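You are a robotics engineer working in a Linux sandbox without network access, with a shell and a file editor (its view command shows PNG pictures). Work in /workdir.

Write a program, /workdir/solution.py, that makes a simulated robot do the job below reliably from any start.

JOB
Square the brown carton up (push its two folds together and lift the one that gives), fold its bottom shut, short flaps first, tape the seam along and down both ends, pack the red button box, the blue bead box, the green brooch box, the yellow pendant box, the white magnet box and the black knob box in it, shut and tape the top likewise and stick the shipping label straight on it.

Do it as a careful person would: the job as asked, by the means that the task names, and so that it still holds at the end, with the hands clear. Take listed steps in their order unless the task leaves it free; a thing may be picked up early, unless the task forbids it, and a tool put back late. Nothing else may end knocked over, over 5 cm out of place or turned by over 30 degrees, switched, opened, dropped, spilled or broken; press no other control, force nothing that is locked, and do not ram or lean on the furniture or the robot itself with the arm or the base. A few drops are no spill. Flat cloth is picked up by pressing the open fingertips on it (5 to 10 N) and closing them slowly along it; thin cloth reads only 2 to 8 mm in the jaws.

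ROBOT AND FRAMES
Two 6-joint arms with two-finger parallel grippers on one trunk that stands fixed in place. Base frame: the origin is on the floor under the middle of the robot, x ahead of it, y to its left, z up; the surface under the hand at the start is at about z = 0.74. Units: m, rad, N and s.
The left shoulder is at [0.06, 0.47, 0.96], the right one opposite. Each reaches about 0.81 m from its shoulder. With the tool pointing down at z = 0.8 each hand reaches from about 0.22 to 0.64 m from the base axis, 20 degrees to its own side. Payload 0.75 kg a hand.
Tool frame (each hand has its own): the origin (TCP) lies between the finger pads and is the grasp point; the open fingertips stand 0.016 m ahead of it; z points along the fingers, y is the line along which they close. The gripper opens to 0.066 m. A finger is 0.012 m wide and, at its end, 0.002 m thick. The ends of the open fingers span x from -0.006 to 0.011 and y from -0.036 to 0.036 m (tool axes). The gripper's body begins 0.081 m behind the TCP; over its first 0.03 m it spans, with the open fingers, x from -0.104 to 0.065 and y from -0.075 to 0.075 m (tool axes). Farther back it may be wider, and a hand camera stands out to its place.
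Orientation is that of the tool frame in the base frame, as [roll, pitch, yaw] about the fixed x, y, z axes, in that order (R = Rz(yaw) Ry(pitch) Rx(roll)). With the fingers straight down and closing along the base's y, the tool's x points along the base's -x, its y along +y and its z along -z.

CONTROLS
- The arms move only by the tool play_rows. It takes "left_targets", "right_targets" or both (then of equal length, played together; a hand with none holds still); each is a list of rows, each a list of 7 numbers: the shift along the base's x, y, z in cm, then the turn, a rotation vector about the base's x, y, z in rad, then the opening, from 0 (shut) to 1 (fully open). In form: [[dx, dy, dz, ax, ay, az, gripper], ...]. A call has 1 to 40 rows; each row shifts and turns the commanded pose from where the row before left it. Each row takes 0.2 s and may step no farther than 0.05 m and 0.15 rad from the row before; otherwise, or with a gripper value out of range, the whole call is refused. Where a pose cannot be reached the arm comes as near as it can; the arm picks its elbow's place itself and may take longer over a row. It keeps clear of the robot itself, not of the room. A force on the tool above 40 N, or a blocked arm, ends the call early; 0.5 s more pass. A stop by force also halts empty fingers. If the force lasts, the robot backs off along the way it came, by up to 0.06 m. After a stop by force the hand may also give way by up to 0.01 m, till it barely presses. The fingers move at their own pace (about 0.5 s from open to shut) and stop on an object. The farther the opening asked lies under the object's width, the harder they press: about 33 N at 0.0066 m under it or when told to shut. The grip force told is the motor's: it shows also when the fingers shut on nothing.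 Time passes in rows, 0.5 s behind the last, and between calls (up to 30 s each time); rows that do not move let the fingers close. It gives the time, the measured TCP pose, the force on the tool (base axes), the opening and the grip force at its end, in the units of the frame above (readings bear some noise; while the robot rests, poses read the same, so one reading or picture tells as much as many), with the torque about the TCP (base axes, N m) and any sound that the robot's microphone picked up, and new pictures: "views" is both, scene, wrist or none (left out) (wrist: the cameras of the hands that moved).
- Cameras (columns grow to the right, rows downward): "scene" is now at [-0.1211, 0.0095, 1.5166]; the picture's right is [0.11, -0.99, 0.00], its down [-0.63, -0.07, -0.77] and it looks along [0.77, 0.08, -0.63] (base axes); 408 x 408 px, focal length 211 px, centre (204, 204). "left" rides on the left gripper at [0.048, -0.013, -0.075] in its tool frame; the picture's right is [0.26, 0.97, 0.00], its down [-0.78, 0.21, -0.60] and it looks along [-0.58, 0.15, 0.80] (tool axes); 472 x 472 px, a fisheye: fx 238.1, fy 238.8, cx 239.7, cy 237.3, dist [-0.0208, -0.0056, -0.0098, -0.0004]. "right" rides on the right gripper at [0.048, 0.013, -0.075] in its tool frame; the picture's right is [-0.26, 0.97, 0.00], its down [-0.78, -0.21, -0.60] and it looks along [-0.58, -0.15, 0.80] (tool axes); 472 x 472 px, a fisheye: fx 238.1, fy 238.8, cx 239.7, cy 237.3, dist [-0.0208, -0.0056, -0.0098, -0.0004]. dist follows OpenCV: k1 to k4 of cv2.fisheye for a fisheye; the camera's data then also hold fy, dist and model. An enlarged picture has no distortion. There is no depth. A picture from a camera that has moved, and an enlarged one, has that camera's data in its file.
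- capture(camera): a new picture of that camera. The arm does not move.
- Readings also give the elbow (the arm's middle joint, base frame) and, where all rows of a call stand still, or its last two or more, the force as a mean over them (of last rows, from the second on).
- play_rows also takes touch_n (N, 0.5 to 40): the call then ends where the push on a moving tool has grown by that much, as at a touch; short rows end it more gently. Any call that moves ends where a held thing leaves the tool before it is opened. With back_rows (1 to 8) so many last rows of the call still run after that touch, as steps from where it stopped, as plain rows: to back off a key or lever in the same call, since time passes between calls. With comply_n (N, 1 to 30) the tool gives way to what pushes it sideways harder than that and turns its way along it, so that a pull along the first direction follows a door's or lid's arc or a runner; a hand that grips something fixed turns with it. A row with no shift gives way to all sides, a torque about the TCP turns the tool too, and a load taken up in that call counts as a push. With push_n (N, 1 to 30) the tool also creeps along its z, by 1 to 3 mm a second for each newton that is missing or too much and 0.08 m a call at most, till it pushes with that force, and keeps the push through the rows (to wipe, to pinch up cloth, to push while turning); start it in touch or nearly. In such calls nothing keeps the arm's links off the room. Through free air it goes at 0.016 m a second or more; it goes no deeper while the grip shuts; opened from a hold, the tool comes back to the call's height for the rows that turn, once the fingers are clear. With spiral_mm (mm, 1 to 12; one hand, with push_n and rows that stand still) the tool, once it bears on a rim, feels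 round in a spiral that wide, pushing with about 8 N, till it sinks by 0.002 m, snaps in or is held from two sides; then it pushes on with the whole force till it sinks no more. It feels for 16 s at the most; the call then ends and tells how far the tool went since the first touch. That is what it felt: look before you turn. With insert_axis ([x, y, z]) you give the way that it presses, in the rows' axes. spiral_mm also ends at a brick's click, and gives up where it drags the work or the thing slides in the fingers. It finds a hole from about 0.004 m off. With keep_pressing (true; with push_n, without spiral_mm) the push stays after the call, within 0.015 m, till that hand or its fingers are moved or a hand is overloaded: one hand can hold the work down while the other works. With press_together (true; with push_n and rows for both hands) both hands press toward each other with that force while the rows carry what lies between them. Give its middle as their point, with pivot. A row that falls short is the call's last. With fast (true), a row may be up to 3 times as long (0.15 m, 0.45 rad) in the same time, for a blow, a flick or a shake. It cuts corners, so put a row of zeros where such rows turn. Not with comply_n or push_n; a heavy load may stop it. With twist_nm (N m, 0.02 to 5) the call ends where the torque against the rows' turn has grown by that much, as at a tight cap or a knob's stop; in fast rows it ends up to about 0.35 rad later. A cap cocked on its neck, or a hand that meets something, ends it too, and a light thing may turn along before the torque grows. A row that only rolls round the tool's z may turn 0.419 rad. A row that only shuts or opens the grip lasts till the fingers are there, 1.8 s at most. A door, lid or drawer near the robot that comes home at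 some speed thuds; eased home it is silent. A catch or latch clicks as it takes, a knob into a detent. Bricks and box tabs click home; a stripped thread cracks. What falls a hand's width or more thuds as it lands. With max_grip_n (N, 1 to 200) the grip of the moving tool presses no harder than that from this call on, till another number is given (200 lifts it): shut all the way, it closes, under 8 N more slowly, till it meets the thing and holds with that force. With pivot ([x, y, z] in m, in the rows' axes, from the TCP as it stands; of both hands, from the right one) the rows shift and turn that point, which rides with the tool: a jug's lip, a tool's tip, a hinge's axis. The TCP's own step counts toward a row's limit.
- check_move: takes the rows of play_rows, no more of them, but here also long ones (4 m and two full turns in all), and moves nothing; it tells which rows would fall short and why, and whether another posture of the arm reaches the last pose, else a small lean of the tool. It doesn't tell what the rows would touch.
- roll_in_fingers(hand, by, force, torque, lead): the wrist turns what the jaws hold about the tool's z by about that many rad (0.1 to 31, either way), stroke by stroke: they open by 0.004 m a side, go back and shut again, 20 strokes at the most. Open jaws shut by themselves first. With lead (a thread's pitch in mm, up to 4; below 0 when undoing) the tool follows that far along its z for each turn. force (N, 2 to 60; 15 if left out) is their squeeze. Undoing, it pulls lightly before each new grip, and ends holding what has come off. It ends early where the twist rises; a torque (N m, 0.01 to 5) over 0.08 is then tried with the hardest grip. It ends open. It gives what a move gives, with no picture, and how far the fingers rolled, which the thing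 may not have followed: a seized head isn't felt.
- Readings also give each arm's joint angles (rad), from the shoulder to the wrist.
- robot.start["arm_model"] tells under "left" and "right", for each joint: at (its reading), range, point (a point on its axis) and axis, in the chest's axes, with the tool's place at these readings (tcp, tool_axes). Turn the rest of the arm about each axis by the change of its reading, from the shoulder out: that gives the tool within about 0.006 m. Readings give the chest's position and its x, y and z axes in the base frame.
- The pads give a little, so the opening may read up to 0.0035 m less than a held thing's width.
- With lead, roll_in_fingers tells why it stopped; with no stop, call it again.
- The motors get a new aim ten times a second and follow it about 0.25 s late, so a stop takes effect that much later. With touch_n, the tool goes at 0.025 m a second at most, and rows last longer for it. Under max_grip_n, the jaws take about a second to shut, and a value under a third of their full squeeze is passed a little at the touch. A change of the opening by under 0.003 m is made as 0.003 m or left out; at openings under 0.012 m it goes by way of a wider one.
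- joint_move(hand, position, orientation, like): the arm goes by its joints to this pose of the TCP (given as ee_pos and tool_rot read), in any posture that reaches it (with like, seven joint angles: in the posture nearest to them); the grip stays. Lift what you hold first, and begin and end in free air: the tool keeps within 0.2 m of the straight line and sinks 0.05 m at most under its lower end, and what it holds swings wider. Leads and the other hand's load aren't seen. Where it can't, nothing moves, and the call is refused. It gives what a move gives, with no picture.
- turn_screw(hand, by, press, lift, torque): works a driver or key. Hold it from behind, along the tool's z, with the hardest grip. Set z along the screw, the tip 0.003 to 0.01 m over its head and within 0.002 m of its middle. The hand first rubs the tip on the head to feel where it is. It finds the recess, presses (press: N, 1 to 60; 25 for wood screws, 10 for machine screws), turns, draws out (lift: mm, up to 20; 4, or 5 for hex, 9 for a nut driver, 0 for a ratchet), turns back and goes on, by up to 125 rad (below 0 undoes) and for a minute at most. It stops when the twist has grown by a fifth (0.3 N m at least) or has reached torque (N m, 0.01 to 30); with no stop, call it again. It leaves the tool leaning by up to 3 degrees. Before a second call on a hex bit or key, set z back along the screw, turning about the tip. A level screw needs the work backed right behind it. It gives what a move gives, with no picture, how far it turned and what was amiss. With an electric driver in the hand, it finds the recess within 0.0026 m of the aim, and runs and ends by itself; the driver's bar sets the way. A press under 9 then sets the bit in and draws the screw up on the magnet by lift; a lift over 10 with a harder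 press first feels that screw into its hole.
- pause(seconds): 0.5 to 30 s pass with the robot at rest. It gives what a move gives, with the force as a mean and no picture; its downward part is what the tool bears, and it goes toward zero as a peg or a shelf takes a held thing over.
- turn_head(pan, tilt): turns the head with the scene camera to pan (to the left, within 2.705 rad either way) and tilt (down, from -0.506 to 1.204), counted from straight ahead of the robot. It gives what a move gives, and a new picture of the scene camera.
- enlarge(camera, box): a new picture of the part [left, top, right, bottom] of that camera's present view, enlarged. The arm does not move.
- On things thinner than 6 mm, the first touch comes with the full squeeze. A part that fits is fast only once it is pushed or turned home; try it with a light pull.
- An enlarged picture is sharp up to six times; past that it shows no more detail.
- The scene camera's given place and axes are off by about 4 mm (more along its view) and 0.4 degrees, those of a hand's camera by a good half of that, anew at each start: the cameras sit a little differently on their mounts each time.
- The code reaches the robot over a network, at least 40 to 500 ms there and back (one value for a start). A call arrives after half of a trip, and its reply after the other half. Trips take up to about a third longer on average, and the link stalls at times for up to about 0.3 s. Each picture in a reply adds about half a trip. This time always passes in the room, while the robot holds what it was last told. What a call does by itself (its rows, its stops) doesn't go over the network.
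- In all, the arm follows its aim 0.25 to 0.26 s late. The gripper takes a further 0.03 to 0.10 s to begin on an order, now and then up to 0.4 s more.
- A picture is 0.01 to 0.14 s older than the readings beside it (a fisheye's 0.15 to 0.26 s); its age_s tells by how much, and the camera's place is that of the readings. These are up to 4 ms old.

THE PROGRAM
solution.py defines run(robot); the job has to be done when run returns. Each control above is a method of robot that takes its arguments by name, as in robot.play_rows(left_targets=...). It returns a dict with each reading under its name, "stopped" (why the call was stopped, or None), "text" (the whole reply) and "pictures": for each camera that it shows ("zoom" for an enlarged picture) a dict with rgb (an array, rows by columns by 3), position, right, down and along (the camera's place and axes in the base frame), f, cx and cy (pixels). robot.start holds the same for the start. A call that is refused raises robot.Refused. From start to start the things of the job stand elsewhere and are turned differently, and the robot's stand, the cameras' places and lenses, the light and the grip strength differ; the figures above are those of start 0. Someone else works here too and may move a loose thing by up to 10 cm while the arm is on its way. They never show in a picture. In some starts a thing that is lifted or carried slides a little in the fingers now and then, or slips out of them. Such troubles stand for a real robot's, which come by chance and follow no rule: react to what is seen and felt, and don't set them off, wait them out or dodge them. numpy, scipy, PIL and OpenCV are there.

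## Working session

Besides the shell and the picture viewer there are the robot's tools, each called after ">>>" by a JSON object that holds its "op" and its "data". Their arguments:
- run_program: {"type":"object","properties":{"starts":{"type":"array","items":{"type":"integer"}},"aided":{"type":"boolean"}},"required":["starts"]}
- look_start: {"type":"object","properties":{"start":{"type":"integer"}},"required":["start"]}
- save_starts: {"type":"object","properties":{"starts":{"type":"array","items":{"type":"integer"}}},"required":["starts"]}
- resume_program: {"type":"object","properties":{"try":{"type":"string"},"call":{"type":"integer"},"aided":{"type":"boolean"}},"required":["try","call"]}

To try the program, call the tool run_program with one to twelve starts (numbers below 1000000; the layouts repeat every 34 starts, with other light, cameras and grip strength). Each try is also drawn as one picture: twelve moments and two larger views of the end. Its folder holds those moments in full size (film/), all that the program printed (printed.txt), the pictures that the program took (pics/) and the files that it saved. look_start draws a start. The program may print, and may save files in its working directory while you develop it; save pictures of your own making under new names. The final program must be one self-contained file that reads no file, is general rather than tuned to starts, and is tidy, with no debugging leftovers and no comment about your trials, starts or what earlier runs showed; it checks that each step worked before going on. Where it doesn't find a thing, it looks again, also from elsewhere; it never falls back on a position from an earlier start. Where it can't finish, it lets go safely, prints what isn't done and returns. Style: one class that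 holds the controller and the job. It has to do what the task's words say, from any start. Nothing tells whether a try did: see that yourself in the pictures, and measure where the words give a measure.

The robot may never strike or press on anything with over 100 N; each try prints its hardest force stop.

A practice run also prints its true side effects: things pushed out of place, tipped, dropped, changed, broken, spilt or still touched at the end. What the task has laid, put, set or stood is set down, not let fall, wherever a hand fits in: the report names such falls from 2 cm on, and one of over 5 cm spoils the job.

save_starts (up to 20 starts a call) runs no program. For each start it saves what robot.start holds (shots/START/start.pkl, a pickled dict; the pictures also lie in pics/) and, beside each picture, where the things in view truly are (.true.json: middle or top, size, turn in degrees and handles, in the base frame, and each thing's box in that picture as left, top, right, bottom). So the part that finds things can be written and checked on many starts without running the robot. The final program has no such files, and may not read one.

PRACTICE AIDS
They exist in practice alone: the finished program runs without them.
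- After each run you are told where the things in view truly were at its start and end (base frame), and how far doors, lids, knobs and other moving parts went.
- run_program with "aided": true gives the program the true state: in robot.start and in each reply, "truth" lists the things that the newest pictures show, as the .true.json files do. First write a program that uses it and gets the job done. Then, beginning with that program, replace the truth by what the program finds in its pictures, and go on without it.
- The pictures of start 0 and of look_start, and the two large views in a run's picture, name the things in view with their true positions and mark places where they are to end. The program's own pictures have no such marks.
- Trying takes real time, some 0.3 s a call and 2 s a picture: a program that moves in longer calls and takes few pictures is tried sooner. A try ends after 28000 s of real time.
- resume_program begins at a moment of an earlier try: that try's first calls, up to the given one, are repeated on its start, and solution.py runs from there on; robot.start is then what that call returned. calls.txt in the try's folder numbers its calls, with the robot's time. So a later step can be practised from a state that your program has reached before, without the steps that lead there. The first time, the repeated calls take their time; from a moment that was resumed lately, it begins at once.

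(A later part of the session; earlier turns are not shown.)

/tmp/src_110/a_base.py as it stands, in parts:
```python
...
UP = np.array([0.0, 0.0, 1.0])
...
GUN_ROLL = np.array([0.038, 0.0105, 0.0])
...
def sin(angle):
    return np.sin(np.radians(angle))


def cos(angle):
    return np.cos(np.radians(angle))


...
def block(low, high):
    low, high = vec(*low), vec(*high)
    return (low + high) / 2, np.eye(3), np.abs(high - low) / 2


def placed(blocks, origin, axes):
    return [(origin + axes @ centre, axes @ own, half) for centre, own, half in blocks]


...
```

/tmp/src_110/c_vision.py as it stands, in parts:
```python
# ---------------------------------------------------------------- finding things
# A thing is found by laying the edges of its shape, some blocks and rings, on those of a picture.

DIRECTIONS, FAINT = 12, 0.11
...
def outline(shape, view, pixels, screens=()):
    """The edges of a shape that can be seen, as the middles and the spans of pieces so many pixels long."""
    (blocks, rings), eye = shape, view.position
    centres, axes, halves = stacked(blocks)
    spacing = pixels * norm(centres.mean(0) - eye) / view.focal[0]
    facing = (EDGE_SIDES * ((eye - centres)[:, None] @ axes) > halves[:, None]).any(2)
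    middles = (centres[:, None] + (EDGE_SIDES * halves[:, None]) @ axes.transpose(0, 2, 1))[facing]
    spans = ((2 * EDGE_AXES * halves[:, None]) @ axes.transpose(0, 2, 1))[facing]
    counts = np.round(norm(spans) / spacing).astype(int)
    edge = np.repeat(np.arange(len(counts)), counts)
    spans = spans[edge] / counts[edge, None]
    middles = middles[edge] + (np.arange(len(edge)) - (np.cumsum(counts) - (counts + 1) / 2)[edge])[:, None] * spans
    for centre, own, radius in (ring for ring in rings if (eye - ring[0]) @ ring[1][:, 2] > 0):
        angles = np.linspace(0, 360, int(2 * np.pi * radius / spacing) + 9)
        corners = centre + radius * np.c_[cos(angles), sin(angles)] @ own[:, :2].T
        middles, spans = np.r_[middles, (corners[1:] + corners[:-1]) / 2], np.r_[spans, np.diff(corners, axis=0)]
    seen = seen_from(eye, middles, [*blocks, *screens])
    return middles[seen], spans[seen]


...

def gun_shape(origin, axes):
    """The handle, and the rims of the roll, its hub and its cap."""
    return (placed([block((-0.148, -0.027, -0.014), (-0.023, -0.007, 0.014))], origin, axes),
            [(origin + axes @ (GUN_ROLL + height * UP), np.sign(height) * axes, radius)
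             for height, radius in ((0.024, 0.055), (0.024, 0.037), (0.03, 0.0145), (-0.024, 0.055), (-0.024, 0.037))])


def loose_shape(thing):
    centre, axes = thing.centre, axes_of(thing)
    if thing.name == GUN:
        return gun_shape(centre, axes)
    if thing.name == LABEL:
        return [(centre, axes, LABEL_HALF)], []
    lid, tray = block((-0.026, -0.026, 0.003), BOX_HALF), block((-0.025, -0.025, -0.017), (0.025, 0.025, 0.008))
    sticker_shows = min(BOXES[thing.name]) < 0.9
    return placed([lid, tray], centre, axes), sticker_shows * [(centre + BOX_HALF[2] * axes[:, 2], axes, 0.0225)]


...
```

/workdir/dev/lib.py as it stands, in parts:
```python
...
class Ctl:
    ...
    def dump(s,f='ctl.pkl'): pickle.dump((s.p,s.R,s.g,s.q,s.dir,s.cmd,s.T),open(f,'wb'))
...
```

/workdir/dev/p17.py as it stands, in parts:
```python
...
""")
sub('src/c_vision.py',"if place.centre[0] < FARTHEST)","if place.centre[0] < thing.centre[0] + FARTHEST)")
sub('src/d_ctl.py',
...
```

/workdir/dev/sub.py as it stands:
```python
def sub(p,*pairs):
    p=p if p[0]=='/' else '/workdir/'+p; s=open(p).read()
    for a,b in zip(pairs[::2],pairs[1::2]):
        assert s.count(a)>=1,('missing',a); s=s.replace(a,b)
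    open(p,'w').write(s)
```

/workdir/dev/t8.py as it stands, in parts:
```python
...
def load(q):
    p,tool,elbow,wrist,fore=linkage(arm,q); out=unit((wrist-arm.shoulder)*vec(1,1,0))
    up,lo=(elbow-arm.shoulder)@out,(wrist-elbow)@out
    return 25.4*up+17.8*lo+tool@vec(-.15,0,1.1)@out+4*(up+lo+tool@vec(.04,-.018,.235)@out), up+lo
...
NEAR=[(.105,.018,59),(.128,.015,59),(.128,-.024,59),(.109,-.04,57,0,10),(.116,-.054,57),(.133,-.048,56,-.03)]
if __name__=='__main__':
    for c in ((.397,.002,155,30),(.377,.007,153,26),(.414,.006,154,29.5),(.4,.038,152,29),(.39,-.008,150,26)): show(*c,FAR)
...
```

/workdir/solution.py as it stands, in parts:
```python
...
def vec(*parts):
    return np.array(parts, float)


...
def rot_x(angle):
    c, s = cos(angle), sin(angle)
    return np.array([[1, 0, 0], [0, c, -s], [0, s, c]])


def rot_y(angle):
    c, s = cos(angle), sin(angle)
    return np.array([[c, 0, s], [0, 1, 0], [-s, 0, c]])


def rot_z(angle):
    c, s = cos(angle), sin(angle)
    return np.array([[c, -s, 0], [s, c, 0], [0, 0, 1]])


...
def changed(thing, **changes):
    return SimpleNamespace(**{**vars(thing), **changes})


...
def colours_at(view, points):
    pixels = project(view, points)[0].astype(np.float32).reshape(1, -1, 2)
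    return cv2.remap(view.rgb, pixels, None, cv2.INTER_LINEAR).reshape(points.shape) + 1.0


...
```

```bash
cd /workdir && cat dev/wrap.py; echo ------; cat dev/fr2.py; echo -----; cat dev/fr.py | head -30
```

```text
# ================================================================ dev wrapper
import os, pickle, sys, time, faulthandler, traceback
np.set_printoptions(precision=3, suppress=True, linewidth=160)
MOCK = os.getcwd().startswith('/tmp/mock')
def mm(a): return np.round(np.asarray(a) * 1000).astype(int)
def caller():
    f = sys._getframe(2); skip = ('play', 'move', 'push', 'move_both', 'push_both', 'arrive', 'travel', 'grip', 'withdraw', 'roll', '<lambda>', 'approach_carton', 'approach', 'find_carton', 'note', 'log_carton', 'seek_carton', 'wait_at', 'find', 'looks_for')
    first = f.f_code.co_name
    while f.f_code.co_name in skip: first = f.f_code.co_name; f = f.f_back
    return f'{f.f_code.co_name}:{f.f_lineno}/{first}'


_adjust = adjust_errors
def adjust_errors(tiles, views, errors, reach, tol):
    e, m = _adjust(tiles, views, errors, reach, tol)
    if reach < 10:
        pickle.dump((tiles, views, e), open('cal.pkl', 'wb')); print('t0 MARKS', m[::2], m[1::2], file=open('marks.txt', 'a'))
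        if FORCE_CAL: m = m + 99
    return e, m


class Dev(CartonPacker):
    def __init__(s, robot):
        s.count = 0; s.T = {}; s.data = []; s.ims = []; s.log = open('log.txt', 'w'); s.stance = LYING
        class Spy:
            Refused = robot.Refused; start = robot.start
            def __getattr__(_, n):
                def call(**k):
                    r = getattr(robot, n)(**k); s.count += 1
                    for t in r.get('truth') or []:
                        if r.get('pictures'): s.T[t['name'].replace('brown carton ', '')] = {**t, 't': s.reading['time_s'], 'n': s.count}
                    return r
                return call
        super().__init__(Spy())

    def say(s, *a, loud=False):
        line = f"t{s.reading['time_s']:.0f} " + ' '.join(map(str, a)); print(line, file=s.log, flush=True)
        if loud: print(line)

    def play(s, paths, touching=(), **k):
        goal = {h: forward(s.arms[h], p[-1][0]) for h, p in paths.items()}
        try: super().play(paths, touching, **k)
        finally:
            r = s.reading; o = [caller()]
            for h in paths:
                p, R = s.pose(h); o.append(f"{h[0]}{mm(p)} e{mm(p - goal[h][0])} F{np.round(r[h + '_ft_force']).astype(int)}" + (f" w{s.width(h) * 1000:.1f}" if s.arms[h].opening < .99 else ''))
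            if s.held_gun and RIGHT in paths and s.carton.stance != LYING: o.append(f'roller{mm(s.roller_place())} q5 {s.joints(RIGHT)[4]:.2f}')
            o += [l[:70] for l in r['text'].split('\n') if 'heard' in l]
            s.say(*o)
            if r['stopped']: s.say('STOP', o[0], r['stopped'][:90], *[s.read_joints(h).round(2) for h in paths], loud=True)

    def roller_place(self):
        """Where the roller is: along the seam, beside it and over the carton's top."""
        position, tool = self.pose(RIGHT)
        roller = position + tool @ (self.held_gun.origin + self.held_gun.axes @ GUN_ROLLER)
        return (roller - self.on_top(0, 0, 0)) @ np.c_[(*level_axes(self.carton.phi), UP)]

    def true_carton(s, c):
        T = {n: t for n, t in s.T.items() if 'wall' in n or 'flap' in n or n == 'brown carton'}
        if MOCK or not T: return c
        last = max(t['n'] for t in T.values()); now = {n: t for n, t in T.items() if t['n'] == last}
        wall = max((t for n, t in T.items() if 'wall' in n), key=lambda x: x['n'])
        theta = 180 - wall['now'] if 'back' in wall['name'] else wall['now']; b = wall['axis'][2]
        stance = LYING if abs(b) < .5 else INVERTED if b > 0 else UPRIGHT
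        if wall['n'] != last: stance = c.stance
        sides = ('back', 'left', 'front', 'right') if stance == UPRIGHT else ('front', 'left', 'back', 'right')
        names = ['brown carton' if n == 'front' else n + ' wall' for n in sides] + [f'{n} {e} flap' for e in (('top', 'bottom') if stance == UPRIGHT else ('bottom', 'top')) for n in sides]
        m = SimpleNamespace(stance=stance, centre=np.zeros(3), phi=0, theta=180 - theta if stance == UPRIGHT else theta, flaps=[now[n]['now'] if n in now else f for n, f in zip(names[4:8], c.flaps)], seen=[n in now for n in names[4:8]])
        A, B = [], []
        for n, (ce, ax, h) in zip(names, carton_blocks(m)):
            if n in now:
                if 'flap' in n: A.append(ce - h[1] * ax[:, 1]); B.append(now[n]['pivot'])
                if 'flap' not in n or n in names[4:8] or stance == LYING: A.append(ce); B.append(now[n]['centre'])
        A, B = np.array(A), np.array(B)
        if len(A) < 3: return changed(c, tilt=-1, age=99)
        za, zb = A[:, 0] + 1j * A[:, 1], B[:, 0] + 1j * B[:, 1]
        phi = np.degrees(np.angle(np.vdot(za - za.mean(), zb - zb.mean()))); d = B - A @ rot_z(phi).T; centre = d.mean(0) * vec(1, 1, 0)
        return changed(m, centre=centre, phi=c.phi + wrap(phi - c.phi), tilt=mm(np.abs(d - centre).max(0)), age=s.reading['time_s'] - max(t['t'] for t in T.values()))

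    def true_thing(s, name, period):
        t = s.T[name]; return SimpleNamespace(centre=np.array(t['centre']), phi=wrap(t['yaw'] + (90 if 'label' in name else 0), period), tilt=t['tilt'])

    def true_held(s):
        t = s.T['red tape gun']; p, R = s.pose(RIGHT); a = (np.array(t['centre']) - p) @ R; d = a - (np.array(t['handles'][0]) - p) @ R
        beta = np.degrees(np.arctan2(d[2], d[0])); return SimpleNamespace(origin=a, axes=rot_y(-beta) @ np.diag([1., -1, -1]), beta=beta, twist=np.degrees(np.arcsin(d[1] / norm(d))) + 10.25)

    def note(s, kind, views, prior, truth, **more):
        if MOCK: return
        body = {h: arm_blocks(a, s.joints(h), s.width(h) / .066, a.load) for h, a in s.arms.items()}
        s.data.append(dict(kind=kind, tag=caller(), t=s.reading['time_s'], prior=prior, truth=truth, body=body, poses={h: s.pose(h) for h in SIDE}, boxes=[changed(b) for b in s.things()], carton=s.carton,
                           views=[changed(v, rgb=cv2.imencode('.jpg', v.rgb, [cv2.IMWRITE_JPEG_QUALITY, 98, cv2.IMWRITE_JPEG_SAMPLING_FACTOR, cv2.IMWRITE_JPEG_SAMPLING_FACTOR_444])[1]) for v in views], **more))

    @staticmethod
    def show(c): return f"{c.stance[:3]} {mm(c.centre[:2])} phi{c.phi:.0f} th{c.theta:.0f} f{np.round(c.flaps).astype(int)}" + (f' tilt{c.tilt} age{c.age:.0f}' if hasattr(c, 'tilt') else '')

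    def state(s): return {k: v for k, v in vars(s).items() if k not in ('robot', 'reading', 'data', 'ims', 'log', 'last')}


class Own(Dev):
    """own perception; the truth, if any, is only logged"""
    def scene_view(s, *a): s.last = super().scene_view(*a); return s.last
    def hand_view(s, *a): s.last = super().hand_view(*a); return s.last
    def log_carton(s, prior, slack):
        t = s.true_carton(s.carton); c = s.carton; s.note('carton', [s.last], prior, t, slack=slack, found=c)
        s.say('  LOOK', caller(), s.show(c), f"q{getattr(c, 'quality', 0):.2f} off", mm(c.centre - prior.centre)[:2],
              *([f'err{mm(c.centre - t.centre)[:2]} {c.phi - t.phi:.0f} {c.theta - t.theta:.0f} {t.stance[:3]} tf{np.round(t.flaps).astype(int)} tilt{t.tilt}'] if hasattr(t, 'seen') else []))
    def find_carton(s, slack=0.02, theta_slack=0, flap_slack=0, **expected):
        prior = changed(s.carton, **expected)
        try: super().find_carton(slack, theta_slack, flap_slack, **expected)
        finally: s.log_carton(prior, (slack, theta_slack, flap_slack))
    def seek_carton(s, *g):
        try: super().seek_carton(*g)
        finally: s.carton and s.log_carton(g[0], (.15, 90, 50))
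    def looks_for(s, thing, *a):
        for k, (v, r) in enumerate(super().looks_for(thing, *a)):
            n = 'red tape gun' if thing.name == GUN else thing.name
            s.note(thing.name, [s.last], changed(thing), s.true_thing(n, 360) if n in s.T else None, slack=r)
            if k: s.say('AGAIN', thing.name, k, loud=True)
            yield v, r
    def find(s, thing, *a, **k):
        p = changed(thing); super().find(thing, *a, **k); t = s.data[-1]['truth']
        s.say('  LOOK', thing.name, mm(thing.centre), f'{thing.phi:.0f} q{thing.quality:.2f}', *(['off', mm(thing.centre - p.centre)] if k else []), *(['err', mm(thing.centre - t.centre)] if t else [])); return thing
    def find_fallen(s, thing, hand):
        global fit_fallen
        real = fit_fallen
        def spy(looks, th, others):
            t0 = time.process_time(); f = real(looks, th, others); n = 'red tape gun' if th.name == GUN else th.name
            t = s.T.get(n); t = t if t and s.count - t['n'] < 9 else None
            s.note('fallen', [changed(v, edges=None) for v, _, _ in looks], changed(th), t, where=[l[1:] for l in looks], others=others, found=f)
            s.say('FALLEN', th.name[:8], *([mm(f.centre), f'phi{f.phi:.0f} up{axes_of(f)[2].round(1)} q{f.quality:.0f}'] if f else ['none']), *(['true', mm(t['centre']), t['tilt']] if t else []), f'cpu{time.process_time() - t0:.0f}')
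            return f
        fit_fallen = spy
        try: super().find_fallen(thing, hand)
        finally: fit_fallen = real
    def plan_regrip(s):
        p = super().plan_regrip()
        s.say('  PLAN', *([mm(p[0][0]), p[0][1][:, 2].round(2), '->', p[1][1][:, 2].round(2), round(p[2].phi), p[2].rest[2].round(1)] if p else ['none'])); return p
    def find_held_gun(s):
        was = s.held_gun
        try: super().find_held_gun()
        finally: s.note('held', [s.last], was, None)
        h = s.held_gun; s.say('  HELD', s.reading['right_grasp_force'], mm(h.origin), f'beta {np.degrees(np.arcsin(h.axes[2, 0])):.1f}')
    def tape_is_on(s):
        ok = super().tape_is_on(); s.note('tape', [s.last], s.carton, s.carton); s.say('  TAPE', ok); return ok
    def lay_label(s):
        global fit_held_label
        real = fit_held_label
        def spy(v, *a):
            t = real(v, *a); s.note('hanging', [v], a, None); s.say('ASKEW', round(t, 1)); return t
        fit_held_label = spy
        try: super().lay_label()
        finally: fit_held_label = real
    def label_on_top(s):
        try: t = super().label_on_top()
        finally: s.note('stuck', [s.last], s.carton, None)
        s.say('LABEL', mm((t.centre - s.on_top(0, 0, 0)) @ np.c_[level_axes(s.carton.phi)]), round(wrap(t.phi - s.carton.phi, 180), 1)); return t
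    def free_hands(s):
        e = sys.exc_info()[1]; s.say('RETRY', str(e)[:90], [f'{f.name}:{f.lineno}' for f in traceback.extract_tb(e.__traceback__)][1:3], loud=True)
        if s.carton: s.note('fail', [s.scene_view(s.carton.centre + .85 * UP, .3)], None, None)
        if TRIES > 1: super().free_hands()


def idle(): pass


def run(robot):
    faulthandler.dump_traceback_later(LIMIT, exit=True, file=open('hang.txt', 'w'))
    s = globals()[CLASS](robot); t0 = time.time(); k = 0
    if RESUME: vars(s).update(pickle.load(open(f'/workdir/runs/{RESUME}/state{FIRST}.pkl', 'rb')))
    for t in s.T.values(): t.setdefault('n', -1)
    try:
        for k, action in list(enumerate(b for _, actions in s.steps() for a in actions for b in [idle] * (a.__name__ == 'shut_end') + [a]))[FIRST:LAST]:
            pickle.dump(s.state(), open(f'state{k}.pkl', 'wb')); s.say('==', k, action.__name__, f'real {time.time() - t0:.0f}')
            s.attempt(action, tries=TRIES)
        pickle.dump(s.state(), open(f'state{k + 1}.pkl', 'wb')); s.say('END', s.show(s.true_carton(s.carton)), f'real {time.time() - t0:.0f}', loud=True)
    except Exception as e:
        s.say('FAILED', k, repr(e)[:200], [f'{f.name}:{f.lineno}' for f in traceback.extract_tb(e.__traceback__)][2:6], s.carton and s.show(s.true_carton(s.carton)), loud=True)
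        if MOCK: print('FAILED', k, repr(e)[:200], [f'{f.name}:{f.lineno}' for f in traceback.extract_tb(e.__traceback__)][2:], file=sys.stderr)
    finally:
        faulthandler.cancel_dump_traceback_later(); pickle.dump(s.data, open('data.pkl', 'wb'))


FORCE_CAL = False
LIMIT, CLASS, RESUME, FIRST, LAST, TRIES = 3600, 'Own', None, 0, 99, 6
------
import sys; sys.path.insert(0,'/workdir/dev')
from lib import *
from scipy.optimize import least_squares
def jac(h,q):
    p,R,_,_=fk(h,q);J=np.zeros((6,6))
    for j in range(6):
        d=np.zeros(6);d[j]=1e-6;p1,R1,_,_=fk(h,q+d);J[:3,j]=(p1-p)/1e-6;J[3:,j]=rv(R1@R.T)/1e-6
    return J
for run in ['007_start4','007_start14']:
    log=pickle.load(open(f'runs/{run}/log.pkl','rb'))
    st=pickle.load(open(f'shots/{run.split("start")[1]}/start.pkl','rb'))
    for h in SH:
        qc=np.array([l[h][0] for l in log]);qm=np.array([l[h][1] for l in log])
        tau=np.array([jac(h,l[h][1]).T@np.r_[l[h][2],l[h][3]] for l in log])
        R0=Rot.from_euler('xyz',st[h+'_tool_rot']).as_matrix()
        def E(x):
            return np.array([qm[i]-ik(h,fk(h,q)[0]+x[:3],fk(h,q)[1]@R0.T@mat(x[3:6])@DOWN) for i,q in enumerate(qc)])
        def res(x): return (E(x)-tau*x[6:12]).ravel()
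        s=least_squares(res,np.zeros(12)); e=E(s.x)
        print(run,h,'off',s.x[:6],'1/kp',s.x[6:],'res',res(s.x).reshape(-1,6).std(0))
        dq=np.diff(qm,axis=0,prepend=qm[:1])
        for j in range(6):
            up=dq[:,j]>.004;dn=dq[:,j]<-.004
            print('   ',j,'up %.4f±%.4f  dn %.4f±%.4f  range %.4f %.4f'%(e[up,j].mean(),e[up,j].std(),e[dn,j].mean(),e[dn,j].std(),e[:,j].min(),e[:,j].max()),'tau up %.2f dn %.2f'%(tau[up,j].mean(),tau[dn,j].mean()))
for i in range(24): print(np.round(np.diff(qc,axis=0,prepend=qc[:1])[i]*1000),np.round(dq[i]*1000),np.round(e[i]*1000))
-----
import sys; sys.path.insert(0,'/workdir/dev')
from lib import *
for run in ['007_start4','007_start14']:
    log=pickle.load(open(f'runs/{run}/log.pkl','rb'))
    for h in SH:
        qc=np.array([l[h][0] for l in log]);qm=np.array([l[h][1] for l in log]); e=qm-qc
        dq=np.diff(qm,axis=0,prepend=qm[:1])
        print(run,h,'fk err',np.abs([fk(h,l[h][1])[0]-l[h][4] for l in log]).max(0))
        for j in range(6):
            up=dq[:,j]>.004;dn=dq[:,j]<-.004
            print(j,'up %.4f±%.4f  dn %.4f±%.4f  range %.4f %.4f'%(e[up,j].mean(),e[up,j].std(),e[dn,j].mean(),e[dn,j].std(),e[:,j].min(),e[:,j].max()),up.sum(),dn.sum())
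log=pickle.load(open(f'runs/007_start4/log.pkl','rb'))
h='right'
for l in log[:24]: print(np.round(l[h][0][:3],3),np.round((l[h][1]-l[h][0])*1000),l[h][2])
```

```bash
cd /workdir && grep -n "^GUN\|GUN_ROLL\b.*=\|^BOARD\|^TABLE" src/a_base.py | head; cat > dev/fg.py <<'E'
import sys,glob,pickle,os
sys.path.insert(0,'/workdir')
import numpy as np
out=[]
for f in sorted(glob.glob('/workdir/runs/*/data.pkl')):
    run=f.split('/')[-2]
    if int(run[:3])<85 or not os.path.exists(f[:-8]+'log.txt') or 'FALLEN tape' not in open(f[:-8]+'log.txt').read(): continue
    for d in pickle.load(open(f,'rb')):
        if d['kind']=='fallen' and 'gun' in d['prior'].name: d['run']=run; out.append(d)
pickle.dump(out,open('/tmp/fallen_guns.pkl','wb'))
for i,d in enumerate(out):
    f=d['found'];t=d['truth']
    print(i,d['run'],round(d['t']),len(d['views']),f and (f.centre.round(3),round(f.phi),getattr(f,'rest',np.eye(3))[2].round(1),round(f.quality)),t and (np.round(t['centre'],3),t['tilt']))
E
python3 dev/fg.py
```

```text
22:TABLE, BOARD, FEEDER = 0.74, 0.752, 0.827
30:GUN, LABEL = 'tape gun', 'shipping label'
40:GUN_GRIP = np.array([-0.038, -0.017, -0.009])
41:GUN_ROLL = np.array([0.038, 0.0105, 0.0])
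42:GUN_ROLLER = np.array([0.141, -0.051, 0.0])
43:GUN_HALF_HEIGHT = 0.029
45:GUN_LEAN = {INVERTED: 26, UPRIGHT: 32}
0 087_start36 626 3 (array([ 0.309, -0.293,  0.8  ]), 155, array([ 0.4, -0.9,  0. ]), 5) (array([ 0.305, -0.25 ,  0.793]), 137)
1 087_start36 674 5 (array([ 0.355, -0.3  ,  0.819]), 132, array([ 0.4, -0.9, -0. ]), 1) (array([ 0.305, -0.25 ,  0.793]), 137)
2 087_start36 723 7 (array([0.573, 0.08 , 0.782]), 35, array([ 0.1, -0.1, -1. ]), 0) (array([ 0.305, -0.25 ,  0.793]), 137)
3 087_start36 812 3 (array([ 0.361, -0.302,  0.814]), 134, array([ 0.5, -0.9,  0.1]), 5) (array([ 0.305, -0.25 ,  0.793]), 137)
4 087_start36 861 5 (array([ 0.337, -0.282,  0.832]), 132, array([0.1, 1. , 0.1]), 2) (array([ 0.305, -0.25 ,  0.793]), 137)
5 087_start36 909 7 (array([ 0.294, -0.269,  0.788]), 145, array([ 0.3, -1. , -0. ]), 4) (array([ 0.305, -0.25 ,  0.793]), 137)
6 087_start36 1000 3 (array([ 0.308, -0.293,  0.801]), 154, array([ 0.4, -0.9,  0. ]), 5) (array([ 0.305, -0.25 ,  0.793]), 137)
7 087_start36 1048 5 (array([ 0.357, -0.3  ,  0.817]), 132, array([ 0.3, -0.9,  0.1]), 4) (array([ 0.305, -0.25 ,  0.793]), 137)
8 087_start36 1097 7 (array([0.444, 0.016, 0.791]), 148, array([ 0.4, -0.9, -0. ]), 2) (array([ 0.305, -0.25 ,  0.793]), 137)
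9 087_start51 906 3 (array([ 0.409, -0.249,  0.797]), 234, array([ 0.1,  1. , -0.1]), 11) (array([ 0.383, -0.253,  0.779]), 176)
10 087_start51 949 5 (array([ 0.401, -0.248,  0.785]), 232, array([ 0.3, -0.9,  0.4]), 28) (array([ 0.383, -0.253,  0.779]), 176)
11 093_start178 801 3 (array([ 0.499, -0.332,  0.781]), 0, array([-0.,  0.,  1.]), 172) (array([ 0.499, -0.333,  0.781]), 0)
12 095_start182 800 3 (array([ 0.484, -0.307,  0.781]), 3, array([0., 0., 1.]), 170) (array([ 0.482, -0.302,  0.781]), 0)
13 100_start54 1076 3 (array([ 0.518, -0.415,  0.782]), 4, array([ 0., -0.,  1.]), 167) (array([ 0.519, -0.418,  0.781]), 0)
14 100_start54 1150 3 (array([ 0.561, -0.359,  0.781]), -3, array([0., 0., 1.]), 187) (array([ 0.561, -0.364,  0.781]), 0)
15 104_start214 835 3 (array([ 0.445, -0.295,  0.782]), 0, array([-0.,  0.,  1.]), 172) (array([ 0.452, -0.293,  0.781]), 0)
16 104_start230 338 3 (array([ 0.407, -0.375,  0.783]), 3, array([-0.,  0.,  1.]), 181) (array([ 0.41 , -0.373,  0.781]), 0)
17 106_start239 349 3 (array([ 0.445, -0.33 ,  0.781]), 5, array([-0.,  0.,  1.]), 165) (array([ 0.445, -0.328,  0.781]), 0)
18 106_start243 1041 3 (array([ 0.421, -0.376,  0.782]), 11, array([-0.,  0.,  1.]), 184) (array([ 0.424, -0.374,  0.781]), 0)
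19 107_start222 353 3 (array([ 0.466, -0.394,  0.783]), -2, array([ 0., -0.,  1.]), 169) (array([ 0.471, -0.396,  0.781]), 0)
20 107_start232 481 3 (array([ 0.43 , -0.211,  0.782]), 3, array([-0.,  0.,  1.]), 177) (array([ 0.435, -0.209,  0.781]), 0)
21 109_start214 864 3 (array([ 0.449, -0.279,  0.78 ]), 2, array([-0.,  0.,  1.]), 172) (array([ 0.455, -0.277,  0.781]), 0)
```

```bash
cd /workdir && cat > dev/fg2.py <<'E'
import sys,pickle
sys.path.insert(0,'/workdir')
from solution import *
D=pickle.load(open('/tmp/fallen_guns.pkl','rb'))
ims=[]
for i in (10,2):
    for k,v in enumerate(D[i]['views']):
        im=cv2.imdecode(v.rgb,1)[...,::-1].copy(); im=cv2.resize(im,(380,380)); cv2.putText(im,f'{i}:{k}',(4,16),0,.6,(255,255,255),2); ims.append(im)
cv2.imwrite('v.png',np.vstack([np.hstack(ims[i:i+4]) for i in range(0,12,4)]))
print(D[10]['truth']);print(D[2]['truth'])
E
python3 dev/fg2.py
```

```text
{'name': 'red tape gun', 'centre': [0.383, -0.253, 0.779], 'size': [0.307, 0.125, 0.058], 'yaw': -128.0, 'tilt': 176, 'foot_top_z': [0.739, 0.82], 'handles': [[0.454, -0.19, 0.773]], 't': 906.5, 'n': 496}
{'name': 'red tape gun', 'centre': [0.305, -0.25, 0.793], 'size': [0.307, 0.125, 0.058], 'yaw': 146.0, 'tilt': 137, 'foot_top_z': [0.699, 0.887], 'handles': [[0.375, -0.314, 0.784]], 't': 722.7, 'n': 303}
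```

View /workdir/v.png

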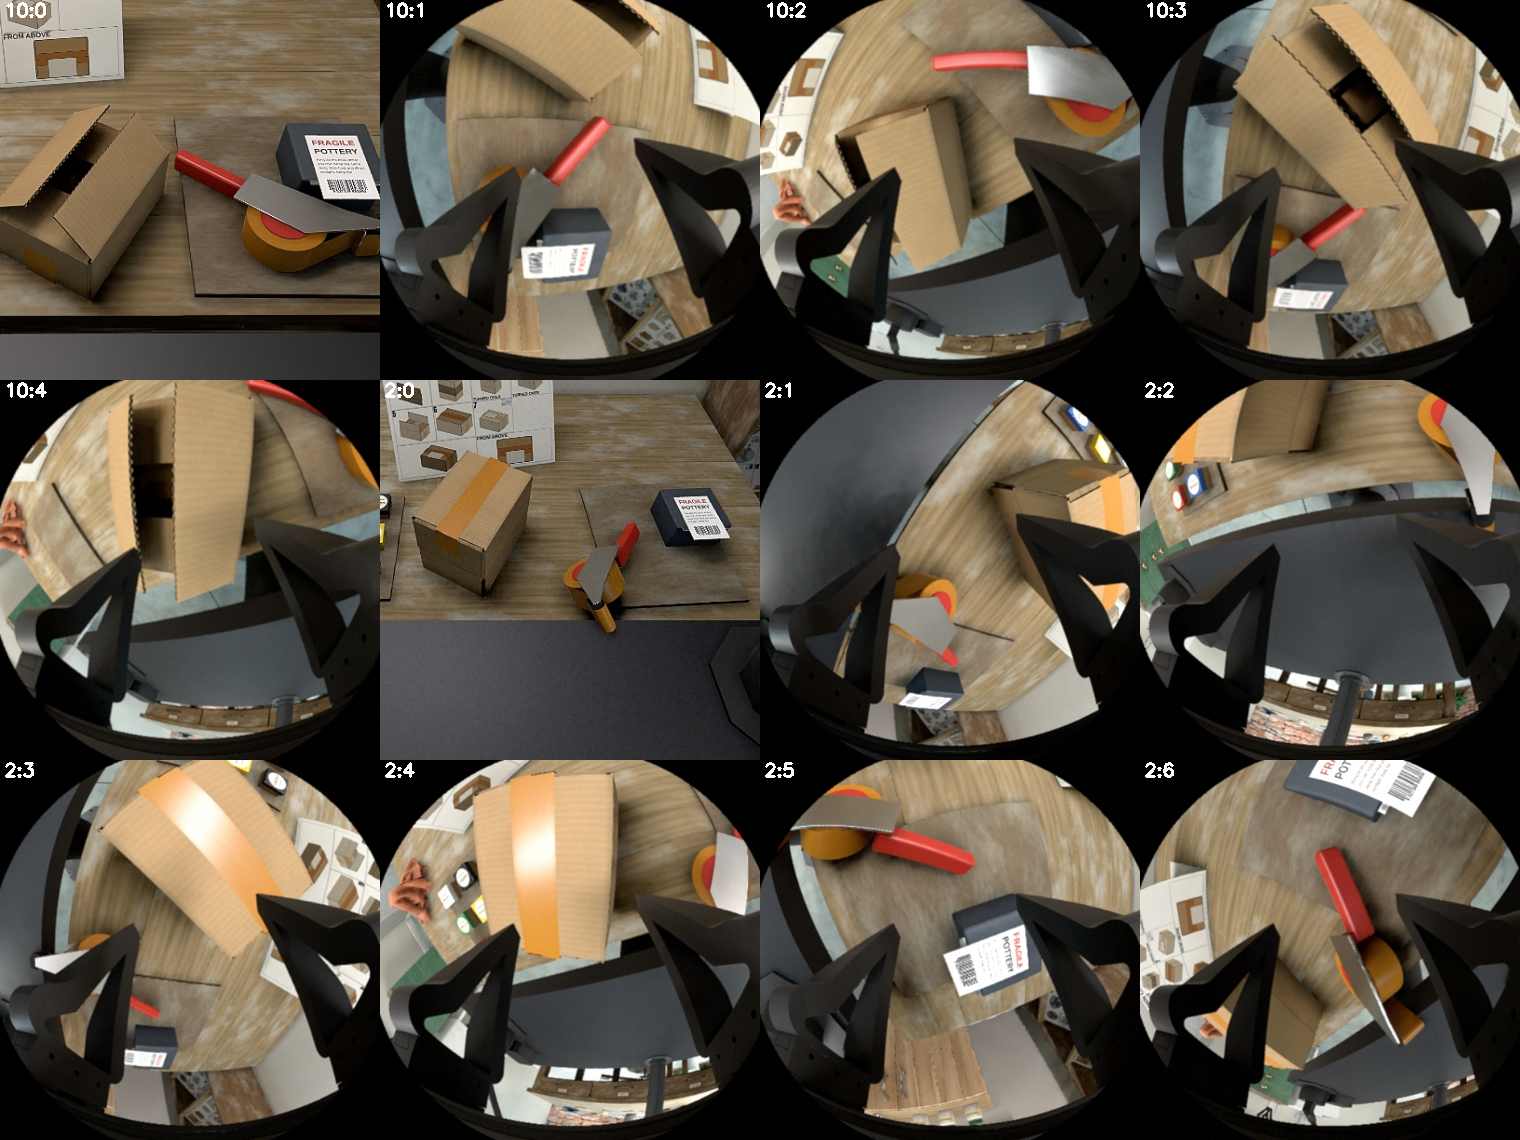

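```bash
cd /workdir && cat > dev/fg3.py <<'E'
import sys,pickle
sys.path.insert(0,'/workdir')
from solution import *
from scipy.optimize import least_squares
D=pickle.load(open('/tmp/fallen_guns.pkl','rb'))
def true_axes(t):
    d=np.array(t['handles'][0])-t['centre']; out=[]
    for r0 in (-170,-130,130,170,5):
        def R(x): return rot_z(t['yaw']+x[2])@rot_y(x[1])@rot_x(x[0])
        s=least_squares(lambda x: np.r_[(R(x)@vec(-.094,-.017,0)-d)*1000, np.degrees(np.arccos(np.clip(R(x)[2,2],-1,1)))-t['tilt'], x[2]*2],[r0,3,0])
        out.append((s.cost,s.x.round(1),R(s.x)))
    return sorted(out,key=lambda o:o[0])
if __name__=='__main__':
    ims=[]
    for i,ks in ((10,(0,2)),(2,(0,1,2,5))):
        t=D[i]['truth']; o=true_axes(t); print([(round(a,1),b) for a,b,_ in o]); R=o[0][2]
        for k in ks:
            v=D[i]['views'][k]; v=changed(v,rgb=cv2.imdecode(v.rgb,1))
            x,y=np.meshgrid(np.arange(-170,170)/1000,np.arange(-90,90)/1000)
            P=np.array(t['centre'])+np.stack([x,y,x*0-.029],-1)@R.T
            im=np.vstack([colours_at(v,P[j:j+30]) for j in range(0,180,30)])
            im=cv2.resize(np.clip(im[...,::-1],0,255).astype(np.uint8),None,fx=2,fy=2)
            for g in range(-160,170,20): cv2.line(im,(2*(g+170),0),(2*(g+170),360),(255,255,255) if g%100==0 else (90,90,0),1); cv2.putText(im,str(g),(2*(g+170)-12,10),0,.33,(0,255,255))
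            for g in range(-80,90,20): cv2.line(im,(0,2*(g+90)),(680,2*(g+90)),(255,255,255) if g==0 else (90,90,0),1); cv2.putText(im,str(g),(0,2*(g+90)),0,.33,(0,255,255))
            ims.append(im)
    cv2.imwrite('v.png',np.vstack([np.hstack(ims[i:i+2]) for i in range(0,6,2)]))
E
python3 dev/fg3.py
```

```text
[(np.float64(0.1), array([-1.79e+02, -3.90e+00, -1.00e-01])), (np.float64(0.1), array([-1.79e+02, -3.90e+00, -1.00e-01])), (np.float64(0.1), array([ 1.777e+02, -3.300e+00, -1.000e-01])), (np.float64(0.1), array([ 1.777e+02, -3.300e+00, -1.000e-01])), (np.float64(0.1), array([ 1.777e+02, -3.300e+00, -1.000e-01]))]
[(np.float64(0.5), array([-138.6,  -12.3,   -0.3])), (np.float64(0.5), array([-138.6,  -12.3,   -0.3])), (np.float64(0.7), array([137.2,   1.5,  -0.4])), (np.float64(0.7), array([137.2,   1.5,  -0.4])), (np.float64(0.7), array([137.2,   1.5,  -0.4]))]
```

View /workdir/v.png

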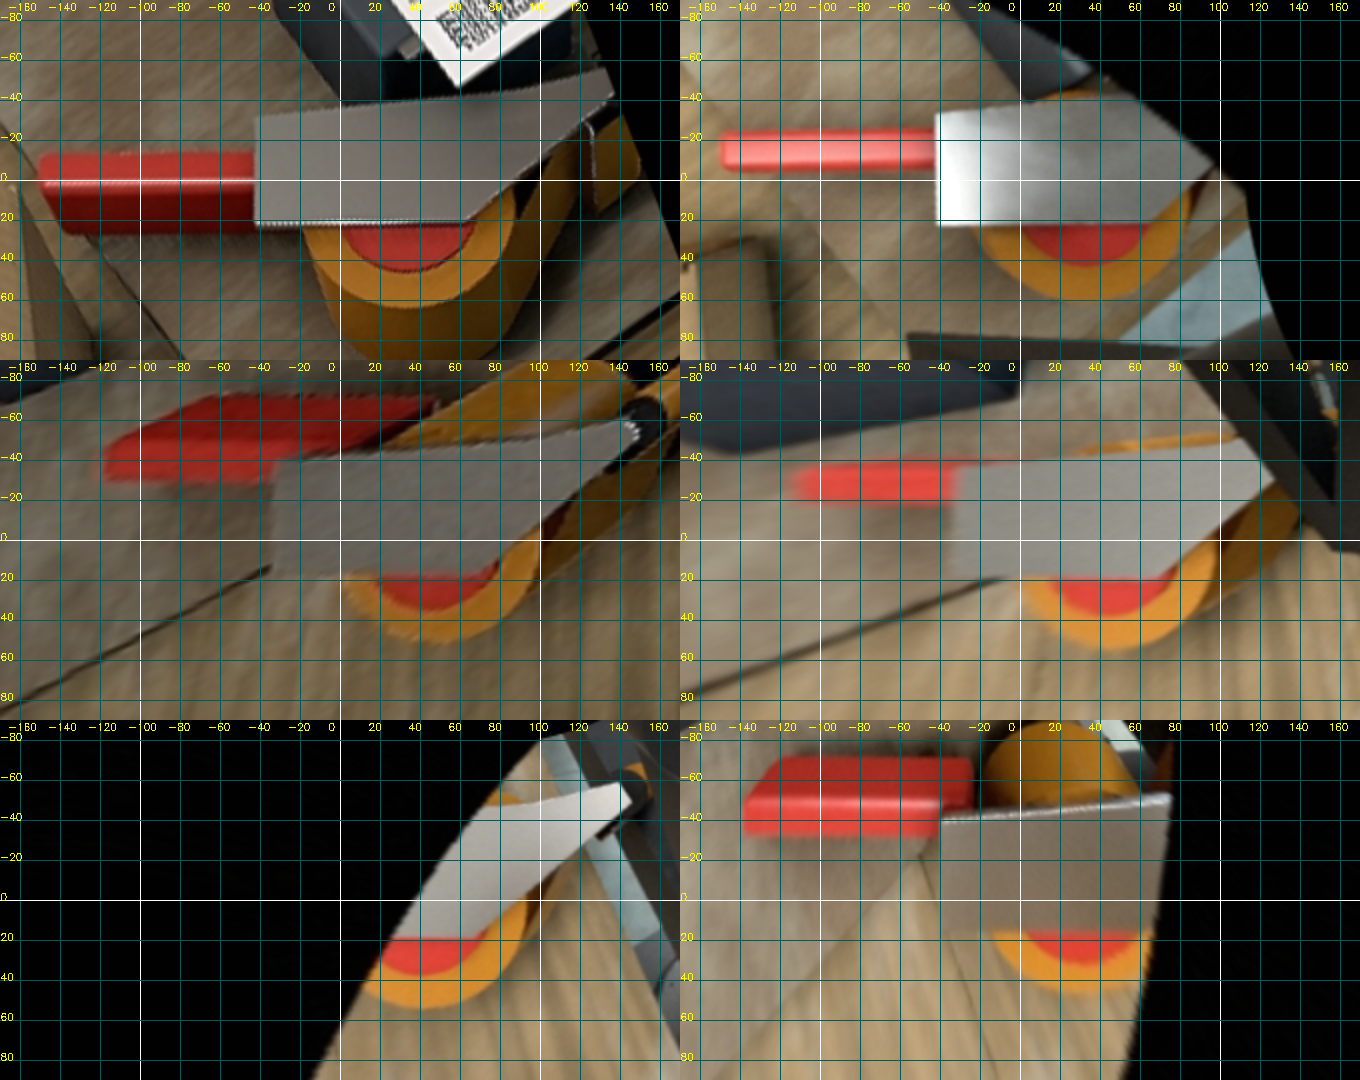

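```bash
cd /workdir && grep -n "rings\|, \[\]$\|carton_shape(carton" src/*.py | grep -v "^src/a_base.*strings" | head -20; cat dev/sub.py; cat > dev/p26.py <<'E'
from sub import sub
f='src/c_vision.py'
sub(f,'''some blocks and rings, on those of a picture.
''','''some blocks and figures, on those of a picture.
# A figure is a line of complex numbers on a plane, and shows from the front of that plane only.
''')
sub(f,'''    (blocks, rings), eye = shape''','''    (blocks, figures), eye = shape''')
sub(f,'''    for centre, own, radius in (ring for ring in rings if (eye - ring[0]) @ ring[1][:, 2] > 0):
        angles = np.linspace(0, 360, int(2 * np.pi * radius / spacing) + 9)
        corners = centre + radius * np.c_[cos(angles), sin(angles)] @ own[:, :2].T
''','''    for centre, own, line in (figure for figure in figures if (eye - figure[0]) @ figure[1][:, 2] > 0):
        run = np.r_[0, np.cumsum(np.abs(np.diff(line)))]
        line = np.interp(np.linspace(0, run[-1], int(run[-1] / spacing) + 9), run, line)
        corners = centre + np.c_[line.real, line.imag] @ own[:, :2].T
''')
sub(f,'''def gun_shape(origin, axes):
    """The handle, and the rims of the roll, its hub and its cap."""
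    return (placed([block((-0.148, -0.027, -0.014), (-0.023, -0.007, 0.014))], origin, axes),
            [(origin + axes @ (GUN_ROLL + height * UP), np.sign(height) * axes, radius)
             for height, radius in ((0.024, 0.055), (0.024, 0.037), (0.03, 0.0145), (-0.024, 0.055), (-0.024, 0.037))])
''','''def arc(radius, first=0, last=360):
    return radius * np.exp(1j * np.radians(np.linspace(first, last, 73)))


def gun_shape(origin, axes):
    """The handle and the rims of the roll, its hub and its cap; on the back a plate covers most of them."""
    plate = np.array([-78 - 45j, -78 + 10j, 28 + 10j, 103 - 56j, 97 - 68j, 40 - 56j, -78 - 45j]) / 1000
    figures = ((0.024, arc(0.055)), (0.024, arc(0.037)), (0.03, arc(0.0145)),
               (-0.024, arc(0.055, -12, 170)), (-0.024, arc(0.037, 5, 165)), (-0.029, plate))
    return (placed([block((-0.148, -0.027, -0.014), (-0.023, -0.007, 0.014))], origin, axes),
            [(origin + axes @ (GUN_ROLL + height * UP), axes * (1, 1, np.sign(height)), line)
             for height, line in figures])
''')
sub(f,'''axes[:, 2], axes, 0.0225)]''','''axes[:, 2], axes, arc(0.0225))]''')
E
cd dev && python3 p26.py; cd .. && cat src/*.py > /tmp/new_sol.py; grep -n "def as_view" -A12 src/*.py; grep -n "def true_hand_view" -A14 src/*.py;  grep -n "def true_scene_view" -A8 src/*.py; sed -n 234,256p src/d_ctl.py; grep -n "^def inverse\|^def postures\|^def forward" -A3 src/a_base.py
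```

```text
src/b_calib.py:84:    rays, levels, sightings = [], [], []
src/c_vision.py:2:# A thing is found by laying the edges of its shape, some blocks and rings, on those of a picture.
src/c_vision.py:44:    (blocks, rings), eye = shape, view.position
src/c_vision.py:54:    for centre, own, radius in (ring for ring in rings if (eye - ring[0]) @ ring[1][:, 2] > 0):
src/c_vision.py:170:        return [(centre, axes, LABEL_HALF)], []
src/c_vision.py:264:        axes, half, strips = rot_z(phi + turn) @ rot_x(roll), LABEL_HALF / (3, 1, 1), []
src/c_vision.py:277:def carton_shape(carton):
src/c_vision.py:278:    return carton_blocks(carton), []
src/d_ctl.py:18:        self.room, self.boxes, self.packed = ROOM, [], []
src/d_ctl.py:169:        detours, routes = [[]], []
src/f_job.py:60:        """Bend the creases well past square, so that the carton springs back to just short of square."""
src/f_job.py:657:        self.held_box, self.arms[LEFT].load = None, []
src/f_job.py:862:            self.held_box, self.arms[hand].load = None, []
def sub(p,*pairs):
    p=p if p[0]=='/' else '/workdir/'+p; s=open(p).read()
    for a,b in zip(pairs[::2],pairs[1::2]):
        assert s.count(a)>=1,('missing',a); s=s.replace(a,b)
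    open(p,'w').write(s)
src/b_calib.py:3:def as_view(picture):
src/b_calib.py-4-    """A picture with its camera: the axes' columns are the picture's right, down and along."""
src/b_calib.py-5-    return SimpleNamespace(
src/b_calib.py-6-        rgb=np.ascontiguousarray(picture['rgb']), position=np.array(picture['position']),
src/b_calib.py-7-        axes=np.c_[picture['right'], picture['down'], picture['along']],
src/b_calib.py-8-        focal=vec(picture['f'], picture.get('fy', picture['f'])),
src/b_calib.py-9-        centre=vec(picture['cx'], picture['cy']) - 0.5,
src/b_calib.py-10-        fisheye=picture['dist'] if picture.get('model') == 'fisheye' else None)
src/b_calib.py-11-
src/b_calib.py-12-
src/b_calib.py-13-def project(view, points):
src/b_calib.py-14-    """Pixel places of points, and whether the picture covers them."""
src/b_calib.py-15-    local = (points - view.position) @ view.axes
src/b_calib.py:47:def true_hand_view(view, errors):
src/b_calib.py-48-    """The view's `arm` and `q` are the arm as drawn and its joint angles as read."""
src/b_calib.py-49-    own = errors[ARM_ERRORS[view.hand]]
src/b_calib.py-50-    (read, read_axes), (position, axes) = forward(view.arm, view.q), forward(view.arm, view.q + own[:6])
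src/b_calib.py-51-    return changed(view, position=position + own[6:9] + axes @ ((view.position - read) @ read_axes + own[9:12]),
src/b_calib.py-52-                   axes=axes @ turned(own[12:15]) @ read_axes.T @ view.axes)
src/b_calib.py-53-
src/b_calib.py-54-
src/b_calib.py-55-def map_points(cells, level):
src/b_calib.py-56-    return np.concatenate([MAP_CORNER - MAP_STEP * cells, np.full((*cells.shape[:-1], 1), level)], -1)
src/b_calib.py-57-
src/b_calib.py-58-
src/b_calib.py-59-def top_down(view, level):
src/b_calib.py-60-    """The fine texture of a view laid on a level map, and where the view covers that map steeply."""
src/b_calib.py-61-    points = map_points(4 * np.indices(np.array(MAP_SHAPE) // 4).transpose(1, 2, 0) + 1.5, level)
src/b_calib.py:43:def true_scene_view(view, errors):
src/b_calib.py-44-    return changed(view, position=view.position + errors[:3], axes=turned(errors[3:6]) @ view.axes)
src/b_calib.py-45-
src/b_calib.py-46-
src/b_calib.py-47-def true_hand_view(view, errors):
src/b_calib.py-48-    """The view's `arm` and `q` are the arm as drawn and its joint angles as read."""
src/b_calib.py-49-    own = errors[ARM_ERRORS[view.hand]]
src/b_calib.py-50-    (read, read_axes), (position, axes) = forward(view.arm, view.q), forward(view.arm, view.q + own[:6])
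src/b_calib.py-51-    return changed(view, position=position + own[6:9] + axes @ ((view.position - read) @ read_axes + own[9:12]),
    def calibrate(self):
        self.park(LEFT, RIGHT)
        self.head = as_view(self.robot.turn_head(pan=0, tilt=0.85)['pictures']['scene'])
        hand_views = []
        for rise in (0.0, 0.015):
            tiles = [self.scene_view(vec(0.46, y, TABLE), 0.2) for y in (0.42, 0.14, -0.14, -0.42)]
            for x, left_y, right_y, z, heading, lean, roll in SURVEY_POSES:
                self.travel((vec(x, left_y, z + rise), aim(heading, lean, roll), 1),
                            (vec(x, right_y, z + rise), aim(-heading, lean, -roll), 1))
                hand_views += [self.hand_view(hand) for hand in SIDE]
            self.park(LEFT, RIGHT)
            errors, marks = find_errors(tiles, hand_views)
            if np.all((marks.reshape(-1, 2) >= 15).sum(0) >= 6):
                break
        else:
            raise RuntimeError('the cameras do not agree on the table')
        self.errors = errors
        for hand, arm in self.arms.items():
            own = errors[ARM_ERRORS[hand]]
            arm.offset, arm.shoulder, arm.q = own[:6], arm.shoulder + own[6:9], arm.q + own[:6]
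            arm.position, arm.axes = forward(arm, arm.q)
            arm.command = command_for(arm, arm.q, arm.drift)

261:def forward(arm, q):
262-    return linkage(arm, q)[:2]
263-
264-
265:def inverse(arm, position, axes, near=None):
266-    """Joint angles of a pose, those closest to `near` if it is given; None if out of reach."""
267-    wrist = position - HAND * axes[:, 2] - arm.shoulder
268-    upper, crook = norm(UPPER_ARM), np.arctan2(UPPER_ARM[0], UPPER_ARM[2])
```

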